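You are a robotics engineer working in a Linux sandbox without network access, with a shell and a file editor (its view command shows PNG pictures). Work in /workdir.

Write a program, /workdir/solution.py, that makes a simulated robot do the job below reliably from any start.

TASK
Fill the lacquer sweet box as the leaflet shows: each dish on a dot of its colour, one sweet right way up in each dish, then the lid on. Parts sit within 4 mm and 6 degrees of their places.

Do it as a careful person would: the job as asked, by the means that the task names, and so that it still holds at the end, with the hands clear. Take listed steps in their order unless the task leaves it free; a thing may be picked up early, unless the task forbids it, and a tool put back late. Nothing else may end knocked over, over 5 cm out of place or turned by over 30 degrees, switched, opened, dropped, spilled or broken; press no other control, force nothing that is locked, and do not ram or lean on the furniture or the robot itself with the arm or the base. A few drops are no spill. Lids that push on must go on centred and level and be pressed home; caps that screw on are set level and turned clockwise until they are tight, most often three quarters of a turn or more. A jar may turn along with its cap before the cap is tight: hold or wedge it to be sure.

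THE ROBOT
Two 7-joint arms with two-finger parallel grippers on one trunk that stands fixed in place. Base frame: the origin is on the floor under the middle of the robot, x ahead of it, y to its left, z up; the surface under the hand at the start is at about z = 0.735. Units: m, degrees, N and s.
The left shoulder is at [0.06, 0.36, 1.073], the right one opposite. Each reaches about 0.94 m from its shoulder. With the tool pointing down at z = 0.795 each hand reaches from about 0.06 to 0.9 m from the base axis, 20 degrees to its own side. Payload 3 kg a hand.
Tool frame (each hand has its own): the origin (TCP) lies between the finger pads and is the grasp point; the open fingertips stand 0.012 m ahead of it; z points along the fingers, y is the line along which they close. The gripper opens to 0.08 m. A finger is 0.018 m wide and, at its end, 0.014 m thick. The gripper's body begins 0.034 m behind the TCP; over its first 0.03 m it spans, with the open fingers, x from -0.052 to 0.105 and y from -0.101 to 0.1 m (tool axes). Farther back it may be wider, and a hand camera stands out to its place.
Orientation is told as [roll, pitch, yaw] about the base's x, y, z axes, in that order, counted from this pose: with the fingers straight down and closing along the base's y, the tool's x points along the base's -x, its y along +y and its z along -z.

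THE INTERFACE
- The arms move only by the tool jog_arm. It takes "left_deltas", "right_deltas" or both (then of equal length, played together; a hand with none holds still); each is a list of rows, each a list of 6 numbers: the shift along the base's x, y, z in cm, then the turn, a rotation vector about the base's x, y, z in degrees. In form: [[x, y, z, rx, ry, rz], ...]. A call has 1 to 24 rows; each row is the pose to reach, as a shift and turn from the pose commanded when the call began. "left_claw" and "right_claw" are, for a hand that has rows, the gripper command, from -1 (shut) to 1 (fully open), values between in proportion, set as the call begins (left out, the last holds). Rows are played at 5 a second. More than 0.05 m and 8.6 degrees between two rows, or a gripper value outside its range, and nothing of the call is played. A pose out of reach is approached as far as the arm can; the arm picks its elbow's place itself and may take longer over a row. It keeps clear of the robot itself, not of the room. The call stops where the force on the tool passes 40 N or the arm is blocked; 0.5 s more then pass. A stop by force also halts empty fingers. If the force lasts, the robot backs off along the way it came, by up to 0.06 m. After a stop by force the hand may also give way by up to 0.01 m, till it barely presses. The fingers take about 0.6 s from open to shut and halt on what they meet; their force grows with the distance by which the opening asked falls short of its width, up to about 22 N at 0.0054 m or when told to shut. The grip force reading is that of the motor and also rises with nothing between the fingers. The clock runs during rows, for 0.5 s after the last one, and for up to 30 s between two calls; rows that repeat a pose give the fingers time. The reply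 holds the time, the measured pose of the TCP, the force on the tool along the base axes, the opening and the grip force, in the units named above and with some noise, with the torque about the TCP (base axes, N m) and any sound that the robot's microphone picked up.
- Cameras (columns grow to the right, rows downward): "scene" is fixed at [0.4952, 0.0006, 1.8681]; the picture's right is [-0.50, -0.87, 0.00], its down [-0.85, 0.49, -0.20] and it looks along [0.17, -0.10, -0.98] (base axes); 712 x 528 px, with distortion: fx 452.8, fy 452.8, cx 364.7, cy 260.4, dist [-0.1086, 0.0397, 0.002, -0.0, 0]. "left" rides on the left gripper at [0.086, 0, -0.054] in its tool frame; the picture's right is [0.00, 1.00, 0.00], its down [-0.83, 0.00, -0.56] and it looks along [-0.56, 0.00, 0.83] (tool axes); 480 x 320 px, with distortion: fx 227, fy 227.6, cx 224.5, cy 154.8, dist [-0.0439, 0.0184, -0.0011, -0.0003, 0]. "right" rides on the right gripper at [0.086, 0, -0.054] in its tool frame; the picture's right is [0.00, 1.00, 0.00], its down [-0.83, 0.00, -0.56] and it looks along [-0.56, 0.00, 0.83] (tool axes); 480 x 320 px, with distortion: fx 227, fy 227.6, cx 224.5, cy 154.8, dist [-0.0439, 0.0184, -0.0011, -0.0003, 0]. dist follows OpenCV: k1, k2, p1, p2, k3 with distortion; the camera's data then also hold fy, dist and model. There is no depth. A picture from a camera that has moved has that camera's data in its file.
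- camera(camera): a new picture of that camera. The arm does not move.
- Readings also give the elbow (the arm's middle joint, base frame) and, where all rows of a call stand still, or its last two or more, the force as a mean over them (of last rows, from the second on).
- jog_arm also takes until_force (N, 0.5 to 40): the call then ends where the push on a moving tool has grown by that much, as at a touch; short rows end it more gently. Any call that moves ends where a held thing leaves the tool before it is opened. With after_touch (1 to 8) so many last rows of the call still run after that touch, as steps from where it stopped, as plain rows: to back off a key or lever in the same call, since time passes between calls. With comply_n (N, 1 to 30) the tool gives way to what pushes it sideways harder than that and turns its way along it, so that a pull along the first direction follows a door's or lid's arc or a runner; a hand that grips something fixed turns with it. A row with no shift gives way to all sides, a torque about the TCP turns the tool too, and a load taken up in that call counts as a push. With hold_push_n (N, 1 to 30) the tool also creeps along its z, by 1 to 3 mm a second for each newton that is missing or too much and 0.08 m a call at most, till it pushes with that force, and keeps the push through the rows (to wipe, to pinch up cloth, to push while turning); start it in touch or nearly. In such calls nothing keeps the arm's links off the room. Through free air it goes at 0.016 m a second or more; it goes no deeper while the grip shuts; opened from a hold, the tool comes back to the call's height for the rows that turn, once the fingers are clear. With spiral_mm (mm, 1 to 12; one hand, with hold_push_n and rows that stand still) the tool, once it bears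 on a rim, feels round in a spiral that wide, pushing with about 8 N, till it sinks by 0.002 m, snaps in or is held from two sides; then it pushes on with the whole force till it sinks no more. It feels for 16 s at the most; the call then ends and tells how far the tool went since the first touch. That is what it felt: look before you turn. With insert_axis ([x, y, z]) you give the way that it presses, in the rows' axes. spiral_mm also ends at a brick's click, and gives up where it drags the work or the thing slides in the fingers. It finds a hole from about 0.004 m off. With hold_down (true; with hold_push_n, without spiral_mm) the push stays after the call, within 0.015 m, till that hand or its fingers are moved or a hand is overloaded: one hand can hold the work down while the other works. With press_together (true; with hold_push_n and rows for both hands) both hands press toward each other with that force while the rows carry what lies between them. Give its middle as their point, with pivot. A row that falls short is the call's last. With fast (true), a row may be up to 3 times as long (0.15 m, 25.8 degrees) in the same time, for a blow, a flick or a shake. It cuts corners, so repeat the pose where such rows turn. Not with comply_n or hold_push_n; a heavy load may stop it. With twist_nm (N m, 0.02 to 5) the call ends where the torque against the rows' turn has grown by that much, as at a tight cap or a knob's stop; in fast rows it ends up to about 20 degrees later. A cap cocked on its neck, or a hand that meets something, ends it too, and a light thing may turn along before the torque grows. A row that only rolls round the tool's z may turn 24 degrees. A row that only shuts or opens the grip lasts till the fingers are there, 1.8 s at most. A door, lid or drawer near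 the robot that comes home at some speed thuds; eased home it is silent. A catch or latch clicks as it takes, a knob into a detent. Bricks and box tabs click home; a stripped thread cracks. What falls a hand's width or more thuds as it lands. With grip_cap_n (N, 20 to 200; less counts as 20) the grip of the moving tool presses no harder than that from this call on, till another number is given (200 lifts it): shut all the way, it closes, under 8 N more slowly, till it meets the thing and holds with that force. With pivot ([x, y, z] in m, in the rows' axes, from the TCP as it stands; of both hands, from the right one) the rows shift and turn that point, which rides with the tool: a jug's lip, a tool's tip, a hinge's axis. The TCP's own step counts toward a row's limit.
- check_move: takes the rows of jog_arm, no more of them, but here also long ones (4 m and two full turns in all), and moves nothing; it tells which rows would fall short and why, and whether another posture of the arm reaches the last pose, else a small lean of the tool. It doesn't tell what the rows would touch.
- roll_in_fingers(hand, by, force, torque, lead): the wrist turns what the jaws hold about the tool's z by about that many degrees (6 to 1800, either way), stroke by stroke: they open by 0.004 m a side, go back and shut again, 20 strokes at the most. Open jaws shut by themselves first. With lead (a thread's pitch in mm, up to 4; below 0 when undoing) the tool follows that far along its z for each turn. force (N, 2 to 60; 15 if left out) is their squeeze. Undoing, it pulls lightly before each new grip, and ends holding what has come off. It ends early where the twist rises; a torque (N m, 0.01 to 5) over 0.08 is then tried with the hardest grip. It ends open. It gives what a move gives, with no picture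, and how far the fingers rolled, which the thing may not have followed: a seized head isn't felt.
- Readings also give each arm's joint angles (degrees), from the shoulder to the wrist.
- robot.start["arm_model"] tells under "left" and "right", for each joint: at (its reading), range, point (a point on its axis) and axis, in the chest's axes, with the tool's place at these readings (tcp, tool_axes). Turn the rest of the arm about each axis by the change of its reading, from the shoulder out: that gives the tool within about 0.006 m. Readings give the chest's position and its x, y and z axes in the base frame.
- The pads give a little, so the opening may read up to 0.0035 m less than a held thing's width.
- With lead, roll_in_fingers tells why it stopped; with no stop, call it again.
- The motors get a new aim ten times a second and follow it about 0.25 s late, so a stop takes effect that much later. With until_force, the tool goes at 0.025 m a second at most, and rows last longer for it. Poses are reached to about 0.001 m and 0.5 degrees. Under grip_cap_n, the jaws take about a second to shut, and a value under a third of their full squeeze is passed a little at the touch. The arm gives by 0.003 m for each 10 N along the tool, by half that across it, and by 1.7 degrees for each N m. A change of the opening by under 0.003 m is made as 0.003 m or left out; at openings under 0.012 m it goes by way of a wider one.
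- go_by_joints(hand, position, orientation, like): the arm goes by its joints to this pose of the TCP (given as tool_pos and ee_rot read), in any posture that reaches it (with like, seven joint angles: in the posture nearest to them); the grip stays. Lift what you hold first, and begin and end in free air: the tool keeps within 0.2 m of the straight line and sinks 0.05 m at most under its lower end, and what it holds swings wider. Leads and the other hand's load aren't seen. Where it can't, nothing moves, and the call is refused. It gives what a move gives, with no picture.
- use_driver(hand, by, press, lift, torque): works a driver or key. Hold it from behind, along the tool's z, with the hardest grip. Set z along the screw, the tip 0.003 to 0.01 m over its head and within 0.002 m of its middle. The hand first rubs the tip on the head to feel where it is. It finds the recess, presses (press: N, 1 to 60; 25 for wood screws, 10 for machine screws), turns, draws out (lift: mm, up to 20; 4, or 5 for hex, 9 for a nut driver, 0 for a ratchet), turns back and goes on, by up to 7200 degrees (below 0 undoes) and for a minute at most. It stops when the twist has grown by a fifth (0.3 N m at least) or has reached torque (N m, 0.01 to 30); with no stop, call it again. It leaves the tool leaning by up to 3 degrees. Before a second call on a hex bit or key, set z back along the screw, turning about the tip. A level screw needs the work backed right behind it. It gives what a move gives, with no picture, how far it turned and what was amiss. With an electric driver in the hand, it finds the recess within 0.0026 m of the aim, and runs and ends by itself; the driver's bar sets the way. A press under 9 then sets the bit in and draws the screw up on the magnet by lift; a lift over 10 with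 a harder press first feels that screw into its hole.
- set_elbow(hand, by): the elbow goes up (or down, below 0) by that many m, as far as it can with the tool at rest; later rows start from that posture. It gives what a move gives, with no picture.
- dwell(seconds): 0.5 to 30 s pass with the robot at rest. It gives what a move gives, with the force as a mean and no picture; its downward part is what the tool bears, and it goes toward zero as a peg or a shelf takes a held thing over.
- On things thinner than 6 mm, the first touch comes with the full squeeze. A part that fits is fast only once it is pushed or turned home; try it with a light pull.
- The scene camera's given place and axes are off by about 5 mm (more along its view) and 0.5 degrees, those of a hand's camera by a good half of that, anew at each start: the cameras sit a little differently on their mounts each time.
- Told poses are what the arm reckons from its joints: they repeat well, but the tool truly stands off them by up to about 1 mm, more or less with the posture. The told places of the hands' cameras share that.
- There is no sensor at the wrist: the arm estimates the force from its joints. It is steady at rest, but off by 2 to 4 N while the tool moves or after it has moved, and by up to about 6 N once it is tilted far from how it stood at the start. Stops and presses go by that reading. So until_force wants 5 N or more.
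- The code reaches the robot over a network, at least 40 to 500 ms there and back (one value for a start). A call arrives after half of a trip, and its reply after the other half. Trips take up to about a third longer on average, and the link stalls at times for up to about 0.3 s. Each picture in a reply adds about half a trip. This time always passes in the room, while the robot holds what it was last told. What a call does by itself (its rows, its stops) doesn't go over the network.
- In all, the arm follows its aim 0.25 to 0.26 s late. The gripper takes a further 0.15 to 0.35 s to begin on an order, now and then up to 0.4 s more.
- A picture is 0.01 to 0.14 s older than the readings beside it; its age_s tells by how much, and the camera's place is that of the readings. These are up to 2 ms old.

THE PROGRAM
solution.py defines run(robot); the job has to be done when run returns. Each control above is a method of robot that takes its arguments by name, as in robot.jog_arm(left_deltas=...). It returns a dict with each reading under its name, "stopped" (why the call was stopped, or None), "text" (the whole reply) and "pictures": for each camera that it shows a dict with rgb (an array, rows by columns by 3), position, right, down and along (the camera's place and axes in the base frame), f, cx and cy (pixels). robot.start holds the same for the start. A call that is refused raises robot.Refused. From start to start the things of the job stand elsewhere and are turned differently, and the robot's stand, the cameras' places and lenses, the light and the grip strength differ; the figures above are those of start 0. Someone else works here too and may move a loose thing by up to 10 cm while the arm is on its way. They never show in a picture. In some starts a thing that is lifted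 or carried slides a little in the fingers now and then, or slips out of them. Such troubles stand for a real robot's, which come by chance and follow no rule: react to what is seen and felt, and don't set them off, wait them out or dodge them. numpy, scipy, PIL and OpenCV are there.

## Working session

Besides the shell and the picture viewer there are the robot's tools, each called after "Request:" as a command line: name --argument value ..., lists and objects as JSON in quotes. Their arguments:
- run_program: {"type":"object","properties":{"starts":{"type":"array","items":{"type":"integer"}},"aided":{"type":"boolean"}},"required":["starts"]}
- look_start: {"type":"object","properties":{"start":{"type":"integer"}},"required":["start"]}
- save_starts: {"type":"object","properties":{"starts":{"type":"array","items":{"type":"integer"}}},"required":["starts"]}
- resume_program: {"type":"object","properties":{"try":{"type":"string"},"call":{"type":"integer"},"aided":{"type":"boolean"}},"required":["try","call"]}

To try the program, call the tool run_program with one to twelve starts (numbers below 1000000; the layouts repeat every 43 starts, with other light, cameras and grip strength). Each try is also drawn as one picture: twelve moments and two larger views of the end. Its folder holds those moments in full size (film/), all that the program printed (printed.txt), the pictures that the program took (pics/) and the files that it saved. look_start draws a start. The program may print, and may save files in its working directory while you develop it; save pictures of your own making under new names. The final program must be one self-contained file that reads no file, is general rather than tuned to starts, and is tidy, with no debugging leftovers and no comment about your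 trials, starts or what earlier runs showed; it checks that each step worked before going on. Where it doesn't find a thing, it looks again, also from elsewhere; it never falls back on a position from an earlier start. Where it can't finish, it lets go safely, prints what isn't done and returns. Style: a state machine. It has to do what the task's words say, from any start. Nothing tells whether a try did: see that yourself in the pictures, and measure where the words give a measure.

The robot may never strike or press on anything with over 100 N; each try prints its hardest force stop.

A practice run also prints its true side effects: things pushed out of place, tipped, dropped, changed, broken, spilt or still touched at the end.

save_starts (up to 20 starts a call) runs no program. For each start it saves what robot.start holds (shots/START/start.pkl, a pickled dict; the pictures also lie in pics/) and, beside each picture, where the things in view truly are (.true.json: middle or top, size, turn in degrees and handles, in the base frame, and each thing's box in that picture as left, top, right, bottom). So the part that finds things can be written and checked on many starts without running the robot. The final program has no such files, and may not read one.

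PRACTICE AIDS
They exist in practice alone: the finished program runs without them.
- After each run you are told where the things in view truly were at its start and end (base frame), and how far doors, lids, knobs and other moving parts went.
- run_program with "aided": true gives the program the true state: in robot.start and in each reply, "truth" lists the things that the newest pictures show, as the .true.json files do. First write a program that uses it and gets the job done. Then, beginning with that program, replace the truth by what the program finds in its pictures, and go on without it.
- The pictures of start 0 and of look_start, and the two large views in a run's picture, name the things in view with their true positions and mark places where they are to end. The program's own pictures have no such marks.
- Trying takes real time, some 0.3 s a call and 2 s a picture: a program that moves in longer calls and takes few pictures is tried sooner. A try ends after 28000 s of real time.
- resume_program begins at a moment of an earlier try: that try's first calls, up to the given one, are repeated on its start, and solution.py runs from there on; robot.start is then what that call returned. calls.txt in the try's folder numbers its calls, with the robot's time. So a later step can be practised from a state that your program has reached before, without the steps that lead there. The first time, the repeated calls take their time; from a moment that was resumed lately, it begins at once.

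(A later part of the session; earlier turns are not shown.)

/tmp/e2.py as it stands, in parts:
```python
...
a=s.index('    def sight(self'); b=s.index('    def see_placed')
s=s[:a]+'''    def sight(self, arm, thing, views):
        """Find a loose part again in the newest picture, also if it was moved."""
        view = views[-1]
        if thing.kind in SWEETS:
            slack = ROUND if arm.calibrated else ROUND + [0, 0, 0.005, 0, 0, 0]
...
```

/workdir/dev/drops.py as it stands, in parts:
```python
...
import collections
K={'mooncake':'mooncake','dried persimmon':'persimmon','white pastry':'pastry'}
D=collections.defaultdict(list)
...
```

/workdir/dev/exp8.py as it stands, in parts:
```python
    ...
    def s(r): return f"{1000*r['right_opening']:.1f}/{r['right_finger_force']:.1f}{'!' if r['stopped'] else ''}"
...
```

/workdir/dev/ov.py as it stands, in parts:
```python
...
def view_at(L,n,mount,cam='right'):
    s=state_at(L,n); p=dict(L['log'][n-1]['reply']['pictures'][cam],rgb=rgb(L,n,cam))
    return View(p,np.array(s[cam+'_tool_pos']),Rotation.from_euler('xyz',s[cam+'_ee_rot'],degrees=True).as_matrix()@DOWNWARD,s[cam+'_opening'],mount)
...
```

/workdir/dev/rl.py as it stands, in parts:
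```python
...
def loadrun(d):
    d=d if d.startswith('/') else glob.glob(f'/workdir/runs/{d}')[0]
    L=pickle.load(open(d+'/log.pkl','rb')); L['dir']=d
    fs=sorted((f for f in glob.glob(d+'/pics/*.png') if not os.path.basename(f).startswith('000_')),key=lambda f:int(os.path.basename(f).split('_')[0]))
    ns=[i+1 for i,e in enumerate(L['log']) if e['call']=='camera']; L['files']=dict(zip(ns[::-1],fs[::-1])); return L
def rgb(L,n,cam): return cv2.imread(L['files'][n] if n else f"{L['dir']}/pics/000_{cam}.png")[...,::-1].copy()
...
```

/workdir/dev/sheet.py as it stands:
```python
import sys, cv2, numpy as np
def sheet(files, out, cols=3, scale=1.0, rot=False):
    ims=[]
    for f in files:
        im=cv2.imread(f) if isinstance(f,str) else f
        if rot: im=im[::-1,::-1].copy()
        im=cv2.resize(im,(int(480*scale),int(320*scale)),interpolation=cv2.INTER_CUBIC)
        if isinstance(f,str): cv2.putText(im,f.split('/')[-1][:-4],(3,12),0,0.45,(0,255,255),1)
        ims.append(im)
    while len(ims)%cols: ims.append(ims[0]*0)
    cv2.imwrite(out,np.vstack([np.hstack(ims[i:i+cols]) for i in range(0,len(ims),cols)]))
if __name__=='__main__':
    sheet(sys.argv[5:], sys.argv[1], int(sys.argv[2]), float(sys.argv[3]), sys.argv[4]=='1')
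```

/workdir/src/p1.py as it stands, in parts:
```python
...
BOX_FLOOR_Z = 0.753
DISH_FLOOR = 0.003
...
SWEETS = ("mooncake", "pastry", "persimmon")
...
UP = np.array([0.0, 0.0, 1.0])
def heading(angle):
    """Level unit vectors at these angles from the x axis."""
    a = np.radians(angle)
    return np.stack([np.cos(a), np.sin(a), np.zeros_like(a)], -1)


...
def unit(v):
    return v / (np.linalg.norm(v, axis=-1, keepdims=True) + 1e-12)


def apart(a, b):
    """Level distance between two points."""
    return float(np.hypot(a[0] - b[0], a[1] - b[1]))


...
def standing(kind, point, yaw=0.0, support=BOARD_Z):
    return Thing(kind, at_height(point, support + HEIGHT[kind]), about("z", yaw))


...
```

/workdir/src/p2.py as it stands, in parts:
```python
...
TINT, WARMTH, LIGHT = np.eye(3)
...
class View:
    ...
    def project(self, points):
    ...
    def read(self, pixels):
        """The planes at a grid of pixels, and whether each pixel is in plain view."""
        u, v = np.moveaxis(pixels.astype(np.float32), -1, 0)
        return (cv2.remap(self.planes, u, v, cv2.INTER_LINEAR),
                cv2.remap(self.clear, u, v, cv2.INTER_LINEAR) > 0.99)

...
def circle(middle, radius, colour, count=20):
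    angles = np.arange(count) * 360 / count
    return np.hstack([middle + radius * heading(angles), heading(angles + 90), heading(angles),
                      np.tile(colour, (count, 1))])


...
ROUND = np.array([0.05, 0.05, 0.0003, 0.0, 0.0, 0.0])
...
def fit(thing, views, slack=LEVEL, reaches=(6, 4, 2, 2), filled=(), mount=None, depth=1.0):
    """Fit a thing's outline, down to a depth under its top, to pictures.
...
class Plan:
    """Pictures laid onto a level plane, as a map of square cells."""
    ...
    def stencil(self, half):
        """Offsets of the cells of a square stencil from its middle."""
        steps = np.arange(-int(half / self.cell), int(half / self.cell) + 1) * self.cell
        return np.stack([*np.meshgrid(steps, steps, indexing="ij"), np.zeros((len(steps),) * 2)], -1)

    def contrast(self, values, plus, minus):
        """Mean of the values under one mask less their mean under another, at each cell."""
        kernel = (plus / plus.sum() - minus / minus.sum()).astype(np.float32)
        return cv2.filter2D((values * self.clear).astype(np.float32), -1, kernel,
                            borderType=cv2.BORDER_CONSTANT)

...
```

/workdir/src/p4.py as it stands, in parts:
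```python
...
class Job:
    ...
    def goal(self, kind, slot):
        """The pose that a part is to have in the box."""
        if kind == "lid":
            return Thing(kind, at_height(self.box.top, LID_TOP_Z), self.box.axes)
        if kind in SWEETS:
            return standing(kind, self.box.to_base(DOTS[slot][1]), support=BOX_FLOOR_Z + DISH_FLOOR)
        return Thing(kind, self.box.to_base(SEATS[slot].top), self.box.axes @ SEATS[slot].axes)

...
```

```bash
cd /workdir/dev; cat > insp1.py <<'E'
# collect overview pictures of inspect with sweets in the box
from ov import *
import re
R=pickle.load(open('/tmp/kinds.pkl','rb')); mounts={r['run']:r['mount'] for r in R}
K={'mooncake':'mooncake','dried persimmon':'persimmon','white pastry':'pastry'}
out=[]
for run,mount in mounts.items():
    if run[:3] not in('022','026','028'): continue
    L=loadrun(run); txt=open(L['dir']+'/out.txt').read()
    for m in re.finditer(r'== inspect \(call \d+\)\n(?:\d+ t=.*\n)+(\d+) camera right\n   track_box True box \[([-\d.]+), ([-\d.]+), [-\d.]+\] yaw ([-\d.]+)',txt):
        n=int(m[1]); T=L['log'][n-1]['reply']['truth']; box=standing('box',[float(m[2]),float(m[3])],float(m[4]))
        tb=[t for t in T if t['name']=='lacquer sweet box'][0]
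        S=[(K[t['name']],np.array(t['centre'])-tb['centre']) for t in T if t['name'] in K and apart(t['centre'],tb['centre'])<0.085 and t['centre'][2]<0.775]
        if S: out.append((run,n,mount,box.top,box.yaw,S))
pickle.dump(out,open('/tmp/insp.pkl','wb')); print(len(out))
E
python insp1.py; cat > insp2.py <<'E'
from ov import *
import collections, multiprocessing as mp
I=pickle.load(open('/tmp/insp.pkl','rb'))
by=collections.defaultdict(list)
for e in I: by[e[0]].append(e)
def work(run):
    L=loadrun(run); out=[]; rng=np.random.default_rng(0)
    for _,n,mount,top,yaw,S in by[run]:
        v=view_at(L,n,mount)
        for kind,rel in S:
            true=standing(kind,top+rel,support=BOX_FLOOR_Z+DISH_FLOOR)
            g=replace(true,top=true.top+0.005*heading(rng.uniform(0,360)))
            for name,kw in VAR.items():
                f=fit(g,[v],ROUND,**kw); e=(f.top-true.top)*1000; rad=unit(rel*[1,1,0]) if kind!='persimmon' else np.array([1,0,0])
                out.append((kind,name,e@rad,e@np.cross(UP,rad),f.match,run,n))
    return out
VAR={'full':dict(reaches=(16,8,5,3,2)),'full8':dict(reaches=(8,5,3,2)),'top':dict(reaches=(8,5,3,2),depth=0.0105),'top6':dict(reaches=(6,4,3,2),depth=0.0105)}
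with mp.Pool(2) as p: O=sum(p.map(work,list(by)),[])
for k in SWEETS:
    for name in VAR:
        o=[x for x in O if x[0]==k and x[1]==name]; a=np.array([x[2:5] for x in o]); d=np.hypot(a[:,0],a[:,1])
        print(k,name,len(o),'mean',a.mean(0),'sd',a.std(0),'pct',np.percentile(d,[50,90,99,100]),'minmatch',a[:,2].min(),[x[5:] for x in sorted(o,key=lambda x:-np.hypot(*x[2:4]))[:2]])
E
python insp2.py
```

```text
205
mooncake full 525 mean [0.42 0.22 0.71] sd [2.03 1.37 0.11] pct [ 1.56  3.42 10.5  11.13] minmatch 0.22916666666666666 [('028_start32', 317), ('028_start32', 232)]
mooncake full8 525 mean [0.68 0.17 0.72] sd [1.44 1.33 0.1 ] pct [1.66 3.18 4.73 9.6 ] minmatch 0.22916666666666666 [('022_start6', 460), ('026_start15', 282)]
mooncake top 525 mean [0.69 0.16 0.74] sd [1.44 1.29 0.1 ] pct [1.79 3.07 3.95 5.6 ] minmatch 0.4230769230769231 [('026_start12', 330), ('026_start12', 474)]
mooncake top6 525 mean [0.71 0.16 0.74] sd [1.41 1.3  0.11] pct [1.78 3.09 3.95 5.08] minmatch 0.4230769230769231 [('026_start12', 348), ('026_start12', 474)]
pastry full 261 mean [-0.01 -0.09  0.87] sd [1.55 0.75 0.1 ] pct [ 0.75  1.37  6.1  15.2 ] minmatch 0.1875 [('028_start29', 273), ('028_start32', 382)]
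pastry full8 261 mean [ 0.14 -0.04  0.88] sd [0.65 0.59 0.06] pct [0.75 1.36 1.92 2.43] minmatch 0.7125 [('022_start2', 341), ('022_start2', 323)]
pastry top 261 mean [ 0.26 -0.    0.94] sd [0.68 0.65 0.05] pct [0.81 1.48 2.14 2.58] minmatch 0.7450980392156863 [('022_start2', 341), ('022_start2', 323)]
pastry top6 261 mean [ 0.26 -0.    0.94] sd [0.68 0.65 0.05] pct [0.82 1.46 2.14 2.58] minmatch 0.7058823529411765 [('022_start2', 341), ('022_start2', 323)]
persimmon full 29 mean [1.55 1.2  0.69] sd [1.12 0.73 0.08] pct [2.41 2.95 3.26 3.31] minmatch 0.4375 [('026_start10', 561), ('026_start12', 507)]
persimmon full8 29 mean [1.92 1.22 0.7 ] sd [0.54 0.64 0.07] pct [2.44 2.96 3.22 3.23] minmatch 0.5625 [('026_start10', 561), ('026_start12', 507)]
persimmon top 29 mean [2.54 1.19 0.81] sd [0.44 0.57 0.06] pct [2.83 3.44 4.11 4.29] minmatch 0.6896551724137931 [('026_start10', 561), ('026_start31', 386)]
persimmon top6 29 mean [2.54 1.2  0.82] sd [0.45 0.56 0.07] pct [2.85 3.43 4.12 4.29] minmatch 0.6428571428571429 [('026_start10', 561), ('026_start31', 386)]
```

```bash
cd /workdir/dev; cat > insp3.py <<'E'
from ov import *
I=pickle.load(open('/tmp/insp.pkl','rb'))
last={}
for e in I:
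    if len(e[5])==7: last[e[0]]=e
rows=[]
for run,n,mount,top,yaw,S in list(last.values())[::4][:6]:
    L=loadrun(run); v=view_at(L,n,mount); im=rgb(L,n,'right')[...,::-1]; row=[]
    for kind,rel in sorted(S,key=lambda s:s[0]):
        if kind=='pastry': continue
        true=standing(kind,top+rel,support=BOX_FLOOR_Z+DISH_FLOOR)
        g=np.linspace(-0.032,0.032,160); X,Y=np.meshgrid(g,g); u=v.project(true.top+np.stack([Y,X,0*X],-1)).astype(np.float32)
        p=cv2.remap(im,u[...,0],u[...,1],cv2.INTER_CUBIC); pl=cv2.remap(v.planes,u[...,0],u[...,1],cv2.INTER_CUBIC)
        w=cv2.cvtColor(np.clip((pl@(WARMTH-0.5*TINT))*2.5,0,255).astype(np.uint8),cv2.COLOR_GRAY2BGR)
        for q in (p,w):
            cv2.circle(q,(80,80),int(0.0214/0.064*160),(0,255,0),1); cv2.circle(q,(80,80),1,(0,255,0),1)
        row+=[p,w]
    rows.append(np.hstack(row))
cv2.imwrite('/tmp/a.png',np.vstack(rows))
E
python insp3.py
```

```text
(no output)
```

View /tmp/a.png

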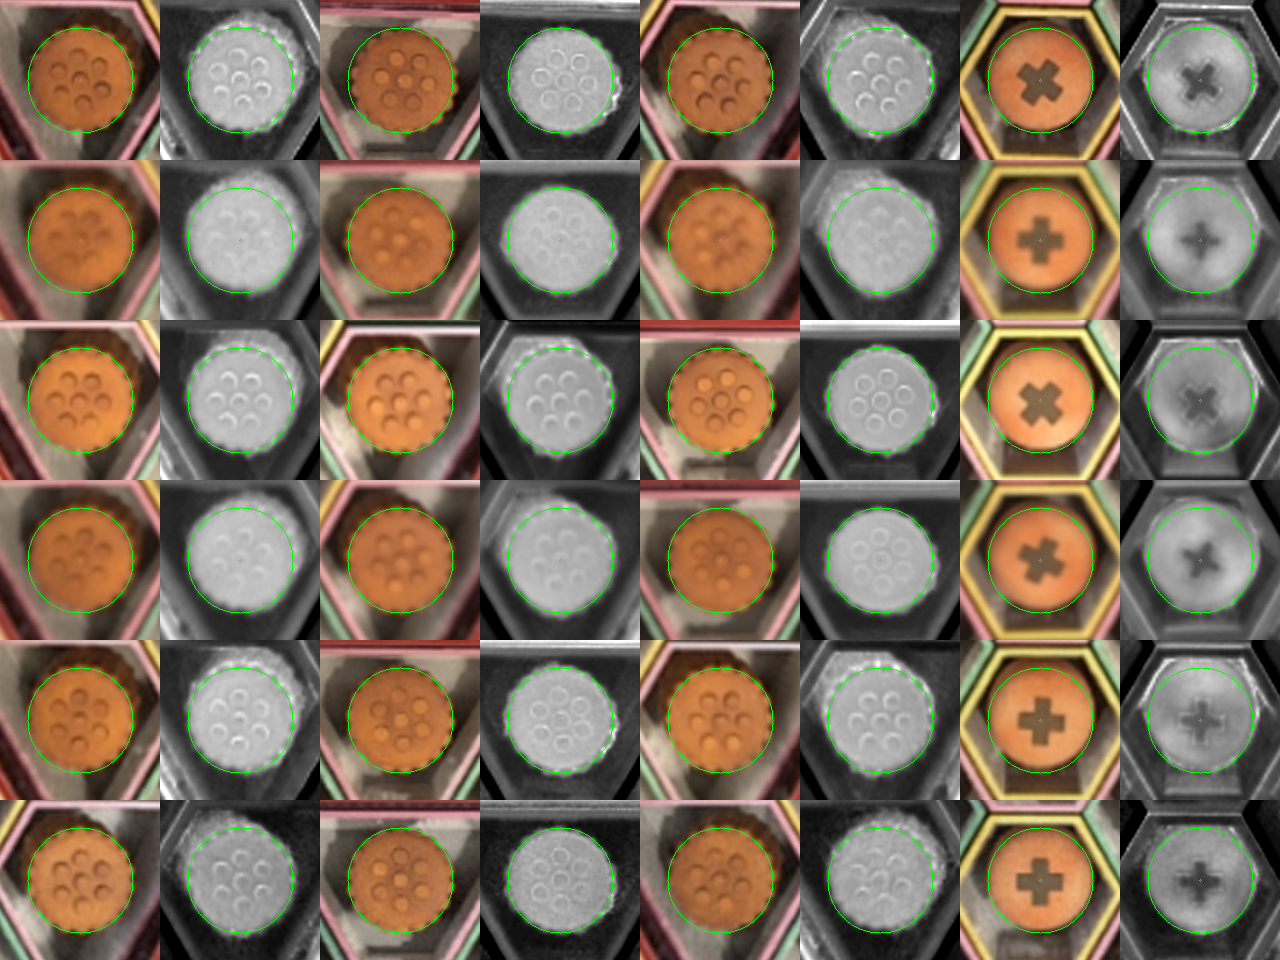

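```bash
cd /workdir/dev; cat > insp4.py <<'E'
from ov import *
import collections, multiprocessing as mp
I=pickle.load(open('/tmp/insp.pkl','rb'))
by=collections.defaultdict(list)
for e in I: by[e[0]].append(e)
def centre(goal,view,inner,edge,outer,sign):
    plan=Plan([view],goal.top,(0.045,0.045),goal.top[2],0.0005)
    radius=np.linalg.norm(plan.stencil(outer),axis=-1)
    values=-plan.tint if goal.kind=='pastry' else plan.warmth*(plan.light+3)*sign
    score=plan.contrast(values,(radius>=inner)&(radius<edge),(radius>=edge)&(radius<outer))
    score[np.linalg.norm(plan.points-goal.top,axis=-1)>0.012]=-np.inf
    return plan.points[np.unravel_index(score.argmax(),score.shape)]
VAR={'pastry':[(0,0.0046,0.008,1)],'persimmon':[(0,0.007,0.012,-1),(0,0.008,0.013,-1),(0,0.009,0.014,-1)],'mooncake':[(0.016,0.021,0.026,1),(0.018,0.0208,0.024,1),(0.01,0.0208,0.026,1),(0.017,0.0203,0.024,1)]}
def work(run):
    L=loadrun(run); out=[]; rng=np.random.default_rng(0)
    for _,n,mount,top,yaw,S in by[run]:
        v=view_at(L,n,mount)
        for kind,rel in S:
            true=standing(kind,top+rel,support=BOX_FLOOR_Z+DISH_FLOOR)
            g=replace(true,top=true.top+0.005*heading(rng.uniform(0,360)))
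            for kw in VAR[kind]:
                e=(centre(g,v,*kw)-true.top)*1000; rad=unit(rel*[1,1,0]) if kind!='persimmon' else np.array([1,0,0])
                out.append((kind,kw,e@rad,e@np.cross(UP,rad),0,run,n))
    return out
with mp.Pool(2) as p: O=sum(p.map(work,list(by)),[])
for k in SWEETS:
    for name in VAR[k]:
        o=[x for x in O if x[0]==k and x[1]==name]; a=np.array([x[2:4] for x in o]); d=np.hypot(a[:,0],a[:,1])
        print(k,name,len(o),'mean',a.mean(0),'sd',a.std(0),'pct',np.percentile(d,[50,90,99,100]),[x[5:] for x in sorted(o,key=lambda x:-np.hypot(*x[2:4]))[:2]])
E
python insp4.py
```

```text
mooncake (0.016, 0.021, 0.026, 1) 525 mean [-0.7   0.02] sd [0.64 0.65] pct [1.04 1.75 2.18 2.28] [('028_start28', 365), ('022_start2', 341)]
mooncake (0.018, 0.0208, 0.024, 1) 525 mean [-0.6   0.04] sd [0.63 0.66] pct [1.   1.59 2.15 2.28] [('028_start28', 365), ('022_start2', 260)]
mooncake (0.01, 0.0208, 0.026, 1) 525 mean [-0.77  0.02] sd [0.7  0.62] pct [1.05 1.82 2.29 2.63] [('028_start28', 365), ('022_start2', 187)]
mooncake (0.017, 0.0203, 0.024, 1) 525 mean [-0.6   0.04] sd [0.64 0.65] pct [1.   1.59 2.16 2.33] [('022_start2', 187), ('022_start2', 323)]
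pastry (0, 0.0046, 0.008, 1) 261 mean [ 0.32 -0.01] sd [0.71 0.72] pct [0.91 1.5  2.31 2.77] [('022_start2', 341), ('026_start31', 368)]
persimmon (0, 0.007, 0.012, -1) 29 mean [0.67 0.28] sd [0.36 0.39] pct [0.97 1.32 1.46 1.52] [('026_start10', 561), ('028_start23', 435)]
persimmon (0, 0.008, 0.013, -1) 29 mean [0.65 0.18] sd [0.36 0.43] pct [0.97 1.1  1.43 1.47] [('026_start10', 561), ('028_start23', 435)]
persimmon (0, 0.009, 0.014, -1) 29 mean [0.57 0.23] sd [0.4  0.48] pct [0.81 1.1  1.43 1.47] [('026_start10', 561), ('028_start23', 435)]
```

```bash
cd /workdir/dev; cat grips2.py; python grips2.py '028_*' | cut -c1-420
```

```text
from rl import *
import re
for p in sorted(sum((glob.glob('/workdir/runs/'+a) for a in sys.argv[1:]),[])):
    lines=open(p+'/out.txt').read().split('\n'); out=[]
    for i,l in enumerate(lines):
        m=re.match(r'   plan (\w+) (\w+) (\w+) ',l)
        if m: kind=m.group(3); relay='slot None' in l
        if l.startswith('== grasp') and kind in('mooncake','pastry','persimmon'):
            s=kind[:2]+('r' if relay else '')+':'
            for q in lines[i+3:i+9]:
                m=re.search(r'o=(\S+) g=(\S+)( STOP)?',q)
                if m: s+=f"{float(m.group(1))*1000:.1f}/{m.group(2)}{'!' if m.group(3) else ''} "
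                elif 'check_hand' in q: s+='LOST' if 'None' in q else ''; break
            out.append(s)
    print(os.path.basename(p),' | '.join(out))
028_start20 mo:40.6/7.3 40.6/7.2 40.6/7.3  | mo:40.6/5.7 40.6/5.6 40.6/5.6  | mo:40.6/7.1 37.4/0.2! 37.4/0.0 LOST | mo:40.9/7.2 40.9/8.0 40.9/6.7  | pa:41.3/0.8 41.3/1.3 41.3/0.6  | par:39.9/1.6! 39.9/1.6 39.9/1.7 39.9/2.3 39.9/2.5  | pa:35.0/9.9! 40.6/0.2 LOST | pa:40.9/0.6! 40.9/1.0 40.9/1.0  | par:39.9/1.5! 39.9/1.3 39.9/1.5 39.9/1.5 39.9/1.4  | pa:41.3/0.7 41.3/0.8 41.3/1.1  | pe:40.3/8.8 40.3/8.2 40.3/8.7 
028_start21 mo:40.6/7.1 40.6/6.1 40.3/5.6  | mo:40.3/6.0 40.3/5.9 40.3/6.1  | mor:40.6/6.8 40.6/6.5 40.6/7.2 40.6/7.2 40.6/6.8  | mo:40.6/7.8 40.6/8.5 40.6/8.3  | pa:40.9/0.5! 40.9/1.5 40.9/1.0  | pa:41.2/0.6 41.2/1.0 41.2/1.2  | par:38.4/3.6! 41.2/0.0 LOST | par:39.7/2.1! 39.7/1.6 39.7/1.8 39.7/1.4 39.7/1.8  | pa:40.9/1.7! 40.9/1.5 40.9/1.6  | pe:39.7/12.2 39.7/11.5 39.7/11.2 
028_start22 mo:41.1/6.4 41.1/5.8 41.1/6.4  | mo:40.5/4.7 40.5/4.7 40.5/4.8  | mor:40.8/7.1 40.8/7.7 40.8/7.1 40.8/7.5 40.8/7.7  | mo:41.1/7.0 41.1/6.8 41.1/6.5  | pa:41.4/0.6 41.4/0.5 41.4/1.0  | pa:41.4/1.0 41.4/1.1 41.4/0.9  | par:41.4/1.1 41.4/0.8 41.4/1.4 41.4/0.6 41.4/1.3  | pa:34.8/11.5! 41.1/0.0 LOST | pa:41.1/0.6 41.1/0.6 41.1/1.1  | pe:40.2/7.1 40.2/6.8 40.2/6.5 
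028_start23 mo:40.0/10.4 40.0/10.0 40.0/10.0  | mo:40.0/10.3 40.0/10.5 40.0/10.6  | mo:40.0/10.3 40.0/10.3 40.0/10.6  | pa:33.8/12.0! 40.7/0.1 LOST | pa:40.9/1.4! 40.9/1.2 40.9/1.6  | pa:41.0/0.7 40.9/0.1 LOST | pa:39.8/2.3! 39.8/1.5 39.8/1.4  | pa:40.1/1.4! 40.1/1.5 40.1/2.1  | pe:33.3/22.2! 38.2/0.0 LOST | pe:37.6/5.3! 37.6/4.7 37.6/4.9 
028_start24 mor:40.6/4.1 40.6/4.3 40.6/4.2 40.6/4.7 40.6/4.2  | mo:40.8/7.0 40.8/6.9 40.8/7.3  | mor:40.8/7.9 40.8/7.5 40.8/7.5 40.8/6.9 40.8/7.4  | mo:40.6/4.9 40.6/4.3 40.6/4.6  | mor:40.6/5.5 40.6/5.2 40.6/5.4 40.6/5.3 40.6/4.7  | mo:40.8/7.7 40.8/7.3 40.8/7.0  | pa:41.3/1.1 41.2/1.0 41.3/0.9  | pa:35.2/9.7! 41.3/0.1 LOST | pa:34.8/8.7! 40.8/0.2 LOST | pa:41.2/1.3 41.2/1.6 41.2/0.3  | pa:35.0/8.7! 41.3/0.1 LOST | 
028_start26 mo:40.7/8.8 40.7/8.8 40.7/8.7  | mo:40.7/10.4 40.7/10.0 40.7/10.0  | mor:40.7/9.9 40.7/9.5 40.7/9.7 40.7/9.3 40.7/9.5  | mo:40.7/10.0 40.7/9.8 40.7/9.2  | pa:41.0/1.5! 41.0/1.3 41.0/1.4  | par:41.0/1.2 41.0/1.8 41.0/0.9 41.0/1.4 41.0/1.2  | pa:40.3/1.4! 40.3/1.5 40.3/2.1  | par:41.4/0.2! 41.4/0.0 LOST | par:42.2/0.2 40.3/0.0 LOST | par:42.2/0.1 42.2/0.1 LOST | par:42.2/0.1 42.2/0.1 LOST | par:42.2/0.0 42.
028_start27 mo:40.3/7.3 40.3/7.1 40.3/7.4  | mo:40.5/9.6 40.5/9.3 40.5/10.0  | mor:40.3/11.9 40.3/13.0 40.3/13.1 40.6/9.7 40.6/9.4  | mo:40.5/8.5 40.5/8.1 40.5/8.3  | pa:40.8/0.4! 40.8/0.8 40.8/0.8  | pa:41.1/0.8! 41.1/0.8 41.1/1.2  | pa:33.8/11.1! 41.1/0.0 LOST | pa:40.1/2.0! 40.1/2.0 40.1/1.4  | per:39.4/10.9 39.4/10.5 39.4/10.2 39.4/10.9 39.4/10.9  | pe:39.4/11.3 39.4/11.2 39.4/12.2 
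028_start28 mo:40.8/7.8 40.8/7.2 40.8/7.6  | mor:40.8/8.6 40.8/8.3 40.8/8.8 40.8/8.7 40.8/8.3  | mo:40.8/8.0 40.8/8.4 40.8/8.3  | mor:40.8/8.4 40.8/8.1 40.8/8.5 40.8/8.2 40.8/8.4  | mo:40.4/6.6 40.4/6.9 40.4/7.3  | pa:41.2/1.6 41.2/1.1 41.2/1.2  | par:41.2/0.9 41.2/1.0 41.2/0.8 41.2/0.8 41.2/1.3  | pa:39.6/2.0! 39.6/2.0 39.6/1.9  | par:40.8/1.4! 40.8/1.0 40.8/1.9 40.8/0.9 40.8/1.1  | pa:41.2/0.7 41.2/1.1 41.2/0.9  | 
028_start29 mo:40.6/6.8 40.6/6.5 40.6/7.0  | mo:40.6/6.3 40.6/6.6 40.6/6.3  | mor:40.9/5.6 40.9/5.8 40.9/6.0 40.9/6.5 40.9/6.1  | mo:40.9/6.6 40.9/6.8 40.9/7.3  | pa:41.3/0.6 41.3/1.0 41.3/1.0  | pa:41.3/1.1 41.3/1.3 41.3/1.2  | pa:41.3/0.9 41.3/0.8 41.3/0.6  | pe:40.3/9.7 40.3/9.2 37.8/0.1! 37.8/0.2  | pe:40.3/7.4 37.8/0.0! 37.8/0.1 LOST | pe:40.3/8.1 40.3/8.2 40.3/7.8 
028_start3 mo:40.4/6.1 40.4/6.3 40.4/6.7  | mo:40.8/7.2 40.8/7.0 40.8/6.6  | mo:40.8/9.0 38.8/0.0! 38.8/0.0 LOST | mo:40.8/8.7 38.8/0.0! 38.8/0.1 LOST
028_start30 mo:40.5/7.1 40.5/6.9 40.5/6.9  | mor:40.8/9.2 40.8/8.9 40.8/8.2 40.8/8.9 40.8/8.9  | mo:40.5/7.6 40.5/7.5 40.5/8.2  | mor:40.5/6.5 40.5/6.9 40.5/6.4 40.5/7.3 40.5/6.3  | mo:40.8/9.1 40.8/8.5 40.8/9.3  | pa:40.8/1.1! 40.8/0.6 40.8/1.0  | pa:41.3/0.7 41.3/1.2 41.3/1.1  | pa:41.3/1.1 41.3/0.9 41.3/0.9  | pe:39.7/7.8 39.7/8.1 39.7/8.1 
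028_start32 mo:40.8/7.1 40.8/7.2 40.8/7.2  | mo:40.3/8.2 40.3/7.9 40.3/8.3  | mo:40.5/8.1 40.5/8.3 40.5/8.0  | pa:41.0/1.6! 41.0/0.9 41.0/1.6  | par:40.2/2.3! 40.0/1.9 40.0/1.5 40.0/1.9 40.0/1.7  | pa:35.4/10.0! 41.1/0.7 41.1/1.2  | par:35.4/10.2! 41.0/0.0 LOST | par:35.4/9.8! 41.4/1.6 41.4/1.2 41.4/1.4 41.4/0.4  | pa:35.4/9.8! 41.4/1.2 41.4/0.9  | per:39.8/8.9 39.8/8.3 39.8/8.5 39.8/8.5 39.8/7.9  | pe:39.8/7.4 39.8/
```

```bash
cd /workdir; cat dev/exp8.py | head -70; for d in runs/023_start{42,85} runs/025_start{42,85,128,171,214,257,300,343} runs/029* runs/030* runs/031* runs/032* runs/033*; do echo $d; head -c 900 $d/printed.txt; echo; done
```

```text
def run(robot):
    import os,fcntl
    with open('/tmp/exp_counter','a+') as f:
        fcntl.flock(f,fcntl.LOCK_EX); f.seek(0); idx=len(f.read()); f.write('x')
    readings=dict(robot.start); arm=Arm(robot,'right',readings)
    def jog(o=None,n=4,row=(0,)*6,**k):
        if o is not None: k['right_claw']=o/0.04-1
        r=robot.jog_arm(right_deltas=[list(map(float,row))]*n,**k); readings.update(r); return r
    def s(r): return f"{1000*r['right_opening']:.1f}/{r['right_finger_force']:.1f}{'!' if r['stopped'] else ''}"
    T=robot.start['truth']
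    def lone(q): return min(apart(q['centre'],o['centre']) for o in T if o is not q and 'board' not in o['name'])
    def level(name): return sorted([q for q in T if q['name']==name and q['tilt']==0 and arm.reaches(Pose(np.array(q['centre']),20.0))],key=lone,reverse=True)
    for name,k,yaws,seq in PLANS[idx%len(PLANS)]:
        c=level(name)
        if k>=len(c): continue
        q=c[k]; p=q['centre'][:2]; out=[]
        for yaw in yaws:
            pick=Pose(np.array([*p,q['foot_top_z'][0]+0.021]),float(yaw)); arm.travel(pick.shifted(0.04*UP),seq[0]/1000); arm.move(pick,step=0.008); o=[]
            for t in seq[1:]:
                o.append(s(jog(abs(t)/1000,**({'grip_cap_n':20} if t<0 else {}))))
            b=robot.dwell(seconds=0.7); readings.update(b); out.append('>'.join(o+[s(b)]))
            jog(0.056,2,grip_cap_n=200); arm.move(pick.shifted(0.04*UP))
        print(name[-9:],k,seq,' | '.join(out))
PE,PA,MO='dried persimmon','white pastry','mooncake'
runs/023_start42
A 0.033 35.0/6.1>35.0/6.4 up 35.0/6.8>35.0/6.8 | 34.7/6.8>34.7/6.9 up 34.7/7.0>34.7/7.1 | 34.3/6.9>34.3/7.2 up 34.3/7.2>34.3/6.9
W 0.04 40.3/1.3(z0.1,F-0.2)>40.3/0.6 up 40.3/1.1>40.3/1.1 | 40.3/0.9(z1.5,F0.8)>40.3/0.4 up 40.3/0.7>40.3/1.1 | 39.9/0.0(z0.4,F-0.6)>39.9/0.5 up 39.9/0.4>39.9/0.7
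A 0.0315 32.7/7.1>32.7/7.3 up 32.7/6.2>32.7/6.9 | 33.0/6.3>33.0/6.2 up 33.0/5.8>33.0/5.5 | 32.7/7.0>32.7/6.8 up 32.7/6.7>32.7/6.9

runs/023_start85
A 0.033 33.3/0.1>33.3/0.2 up 33.3/0.0>33.3/0.1 | 32.9/0.1>32.9/0.0 up 32.9/0.1>32.9/0.0 | 32.9/0.0>32.9/0.1 up 32.9/0.0>32.9/0.1
W 0.04 40.7/2.0(z2.2,F0.5)>40.3/1.2 up 40.3/1.0>40.3/1.5 | 39.6/0.1(z-0.6,F-0.4)>40.0/1.4 up 40.0/1.2>40.0/1.6 | 39.6/1.5(z1.1,F1.3)>39.6/1.9 up 39.2/1.6>39.2/1.0
A 0.0315 32.9/6.2>32.9/6.2 up 32.9/6.1>32.9/6.3 | 32.6/6.8>32.6/6.2 up 32.6/5.8>32.6/6.2 | 31.1/2.4!>27.4/13.5 up 31.1/0.0>31.1/0.0

runs/025_start42
(0.042,) 40.3/1.2>40.6/1.2 HELD | 40.6/1.1>40.6/1.9 HELD | 41.9/1.1!>41.9/0.4 HELD | 41.9/0.4!>41.9/0.7 HELD | 42.2/0.8!>42.2/0.9 HELD
(0.047, 0.044, 0.041) 47.2/0.0>44.2/0.1>33.3/8.5!>41.3/0.0 lost | 47.2/0.1>44.2/0.2>39.9/1.6!>39.6/1.1 HELD | 46.5/0.1>43.6/0.4>40.9/1.0!>40.9/1.4 HELD | 46.9/0.0>43.9/0.0>41.3/1.0!>41.3/0.8 HELD | 47.2/0.0>44.2/0.1>33.7/10.1!>40.9/0.0 lost
(-0.0405,) 40.6/1.4!>40.6/1.4 HELD | 40.9/1.1>40.9/0.8 HELD | 40.6/1.0>40.9/2.0 HELD | 33.0/9.0!>40.3/0.2 lost | 39.6/0.8>39.6/1.5 HELD

runs/025_start85
(0.042,) 42.2/0.6>42.5/0.1 HELD | 35.9/8.2!>41.4/0.0 lost | 42.2/0.3>42.2/1.0 HELD | 42.2/0.9>41.8/0.8 HELD | 42.2/0.8>42.2/0.6 HELD
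(0.047, 0.044, 0.041) 47.4/0.0>44.0/0.2>34.8/9.5!>41.4/0.1 lost | 47.0/0.0>44.0/0.0>40.3/0.7!>40.0/1.3 HELD | 47.0/0.0>44.0/0.0>40.3/1.5!>40.3/1.2 HELD | 47.4/0.0>44.4/0.1>34.8/9.2!>41.1/0.1 lost | 47.4/0.1>44.0/0.1>40.3/2.1!>40.0/1.3 HELD
(-0.0405,) 41.1/1.7>40.7/1.6 HELD | 40.0/1.6!>39.6/1.8 HELD | 40.0/1.3!>40.0/1.3 HELD | 35.2/10.6!>40.7/0.0 lost | 40.3/1.1!>40.3/1.3 HELD

runs/025_start128
(0.042,) 40.5/1.3>40.5/0.9 HELD | 41.9/0.5!>41.9/0.6 HELD | 41.9/0.4!>42.0/0.5 HELD | 42.1/0.5>42.1/0.7 HELD | 40.5/1.2>40.5/1.0 HELD
(0.047, 0.044, 0.041) 47.5/0.0>44.5/0.0>40.0/2.0!>40.0/1.6 HELD | 47.0/0.0>44.0/0.2>40.5/1.7!>40.5/1.3 HELD | 47.5/0.2>44.4/0.0>40.5/1.3!>40.5/0.9 HELD | 47.5/0.1>44.5/0.0>33.7/8.7!>41.3/0.1 lost | 46.8/0.0>43.7/0.1>40.9/0.4!>40.9/1.3 HELD
(-0.0405,) 40.0/1.5!>39.9/1.4 HELD | 40.0/1.7!>40.0/1.8 HELD | 40.7/1.1>40.7/1.5 HELD | 33.9/10.0!>40.6/0.0 lost | 40.5/1.0!>40.5/1.5 HELD

runs/025_start171
(0.042,) 40.8/2.0>40.8/1.1 HELD | 41.9/1.0!>41.9/0.4 HELD | 42.1/0.9!>42.1/0.6 HELD | 42.2/1.1>42.2/0.9 HELD | 40.3/1.6>40.3/1.3 HELD
(0.047, 0.044, 0.041) 47.4/0.0>44.5/0.1>41.0/1.7!>41.0/1.5 HELD | 46.9/0.0>43.8/0.0>41.3/1.4>41.3/1.0 HELD | 47.2/0.1>44.2/0.0>38.6/4.0!>41.4/0.0 lost | 47.5/0.1>43.5/0.0>40.6/0.2!>40.6/0.5 HELD | 46.7/0.0>43.7/0.0>41.0/1.0!>41.0/1.1 HELD
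(-0.0405,) 40.5/1.6!>40.5/1.4 HELD | 40.3/1.2!>40.3/1.6 HELD | 40.5/2.0!>40.6/1.7 HELD | 40.3/1.8!>40.2/1.8 HELD | 40.3/1.6!>40.3/1.6 HELD

runs/025_start214
(0.042,) 40.5/0.7>40.6/1.4 HELD | 41.8/1.2!>41.8/1.2 HELD | 41.9/0.7!>41.9/1.1 HELD | 41.0/1.2!>41.0/1.2 HELD | 42.1/1.3!>42.1/0.8 HELD
(0.047, 0.044, 0.041) 47.0/0.1>44.2/0.8>39.7/1.9!>39.7/1.6 HELD | 46.6/0.1>43.7/1.1>34.2/12.0!>40.5/0.1 lost | 46.7/0.1>43.7/0.0>41.0/0.3!>41.0/0.7 HELD | 46.9/0.1>43.8/0.0>41.1/0.8!>41.1/1.0 HELD | 47.0/0.1>44.2/0.1>40.0/2.7!>39.8/2.2 HELD
(-0.0405,) 39.7/2.5!>39.7/2.1 HELD | 39.5/1.7!>39.5/1.6 HELD | 38.9/2.6>38.9/2.1 HELD | 39.7/2.3!>39.7/2.4 HELD | 39.4/2.0!>39.4/1.9 HELD

runs/025_start257
(0.042,) 41.8/0.2>41.8/0.1 lost | 42.2/1.4>42.2/0.4 HELD | 42.2/0.6>42.2/1.0 HELD | 42.5/0.2>41.5/0.1 lost | 41.8/0.9>41.8/0.7 HELD
(0.047, 0.044, 0.041) 46.9/0.1>43.9/0.3>39.4/1.9!>39.4/1.8 HELD | 47.6/0.0>43.9/0.4>40.1/1.6!>40.1/1.0 HELD | 47.3/0.1>44.2/0.1>40.5/1.7!>40.5/1.7 HELD | 47.6/0.0>44.5/0.0>40.8/1.6!>40.8/1.3 HELD | 46.9/0.1>43.9/0.1>40.5/1.8!>40.5/1.5 HELD
(-0.0405,) 40.8/0.8>40.8/1.1 HELD | 40.1/1.7!>40.1/1.8 HELD | 40.8/1.0>40.8/1.5 HELD | 33.7/9.5!>40.5/0.1 lost | 39.4/1.8!>39.1/1.8 HELD

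runs/025_start300
(0.042,) 41.8/0.5!>41.8/0.6 HELD | 41.8/0.2!>41.8/0.9 HELD | 41.8/0.5>41.8/0.6 HELD | 42.2/0.5>42.2/0.7 HELD | 41.8/0.1>41.8/0.0 lost
(0.047, 0.044, 0.041) 46.8/0.1>44.0/0.0>41.2/0.8>41.2/1.1 HELD | 47.1/0.0>44.3/0.0>38.4/3.9!>41.2/0.0 lost | 46.8/0.1>44.0/0.1>41.2/0.9!>41.2/0.9 HELD | 47.1/0.1>44.0/0.0>32.9/6.1!>41.5/0.1 lost | 46.5/0.1>43.7/0.0>40.6/0.7!>40.6/0.9 HELD
(-0.0405,) 40.3/1.4!>40.3/1.2 HELD | 40.3/1.3!>40.3/1.4 HELD | 40.3/1.3!>40.3/1.6 HELD | 40.3/1.3!>40.3/1.5 HELD | 40.0/1.3!>40.3/1.1 HELD

runs/025_start343
(0.042,) 41.5/0.4>41.5/0.2 lost | 41.8/0.1!>41.8/0.5 HELD | 42.0/0.9!>42.0/0.1 HELD | 42.3/0.2>42.0/0.0 lost | 40.3/1.6>40.3/1.0 HELD
(0.047, 0.044, 0.041) 47.3/0.2>44.4/0.1>40.6/1.7!>40.6/1.5 HELD | 46.7/0.0>43.8/0.1>40.9/1.7!>40.9/1.4 HELD | 47.0/0.1>44.1/0.1>41.2/0.7>41.2/1.0 HELD | 47.3/0.0>44.1/0.1>39.7/1.7!>39.7/2.0 HELD | 46.7/0.0>43.5/0.1>40.9/0.8!>40.9/1.1 HELD
(-0.0405,) 40.6/1.0!>40.6/1.5 HELD | 40.6/1.5!>40.6/1.0 HELD | 40.6/1.2!>40.6/0.9 HELD | 40.3/1.6!>40.3/1.4 HELD | 40.6/1.1!>40.6/1.2 HELD

runs/029_start42
{'stopped': None, 'text': 'every row is in reach', 'every row is in reach': '', 'truth': [{'name': 'pink fan dish', 'centre': [0.756, 0.242, 0.761], 'size': [0.11, 0.065, 0.028], 'yaw': -90.0, 'tilt': 0, 'foot_top_z': [0.747, 0.775]}, {'name': 'mooncake', 'centre': [0.522, -0.324, 0.759], 'size': [0.042, 0.042, 0.024], 'yaw': -90.0, 'tilt': 0, 'foot_top_z': [0.747, 0.771]}, {'name': 'green fan dish', 'centre': [0.764, 0.083, 0.761], 'size': [0.11, 0.065, 0.028], 'yaw': -102.0, 'tilt': 0, 'foot_top_z': [0.747, 0.775]}, {'name': 'white pastry', 'centre': [0.543, -0.117, 0.759], 'size': [0.045, 0.045, 0.025], 'yaw': -104.0, 'tilt': 0, 'foot_top_z': [0.747, 0.772]}, {'name': 'pink fan dish', 'centre': [0.651, 0.1, 0.761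], 'size': [0.11, 0.065, 0.028], 'yaw': -90.0, 'tilt': 0, 'foot_top_z': [0.747, 0.775]}, {'name': 'mooncake', 'centre': [0.528, -0.568, 0.759], 'size': [0.042, 0.042, 0.024], 
runs/030_start23
mooncake 40 40.0/9.9 40.0/10.2 1.8
mooncake 40 40.0/10.7 40.0/10.3 1.8
white pastry 90 40.1/2.0! 40.1/2.1 2.1
white pastry 45 40.1/1.4! 40.1/1.3 1.9
white pastry 0 40.3/2.1! 40.1/1.2 1.8
white pastry -45 39.6/2.4! 39.4/1.7 1.9
dried persimmon 60 38.2/0.1! 38.2/0.1 1.8
dried persimmon 0 34.4/5.6! 38.2/0.1 1.8

runs/030_start66
mooncake 40 40.2/8.5 40.2/8.5 4.7
mooncake 40 40.2/7.7 40.2/7.9 4.6
white pastry 90 34.3/10.7! 41.0/1.0 4.9
white pastry 45 39.7/2.1! 39.4/1.1 4.5
white pastry 0 40.2/1.6! 40.2/1.5 4.6
white pastry -45 41.0/2.2! 41.3/0.7 4.8
dried persimmon 60 38.6/13.2 39.2/9.7 4.5
dried persimmon 0 38.1/26.0 37.8/0.1 4.6

runs/031_start23
mooncake 40 40.1/9.9 40.1/9.9 1.4 2.2
mooncake 40 40.0/10.5 40.0/10.2 1.2 2.2
mooncake 40 39.6/15.7 40.0/9.4 1.3 2.4
white pastry 90 40.1/1.7! 40.1/1.4 1.3 2.2
white pastry 45 33.5/10.1! 41.0/0.6 1.3 2.2
white pastry 0 40.0/1.8! 39.8/1.5 1.2 2.2
white pastry -45 39.8/1.4! 39.8/1.8 1.4 2.2
dried persimmon 60 37.4/14.4! 37.4/13.9 1.2 2.3
dried persimmon 0 32.6/19.2! 38.3/0.0 1.5 2.2

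runs/032_start23
mooncake 40 40.0/10.2 40.0/10.6 1.2 2.2
mooncake 40 39.4/16.5 40.1/10.0 1.3 2.2
mooncake 40 40.1/10.0 40.1/9.9 1.3 2.3
white pastry 90 39.6/2.0! 39.4/1.6 1.1 2.1
white pastry 45 40.9/0.9! 40.9/1.6 1.4 2.1
white pastry 0 39.4/2.0! 39.4/1.7 1.2 2.2
white pastry -45 40.9/1.1! 40.9/0.9 1.4 2.5
dried persimmon 60 38.2/7.7! 38.2/7.9 1.3 2.2
dried persimmon 0 32.8/19.7! 37.6/0.2 1.4 2.2

runs/033_start23
persimmon 0 (62, -38) 39.2/11.1>39.2/10.6 | 38.9/9.9>38.9/10.0 | 39.2/10.0>39.2/9.9
te pastry 0 (62, 33) 31.9/8.4!>31.9/8.0
te pastry 1 (62, 30) 28.6/9.6!>28.6/8.9
te pastry 2 (62, 27) 27.2/0.4!>27.4/1.0
mooncake 0 (62, -39) 40.0/10.0>40.0/9.9 | 40.0/10.1>40.0/9.5 | 40.0/10.3>40.0/10.2
```

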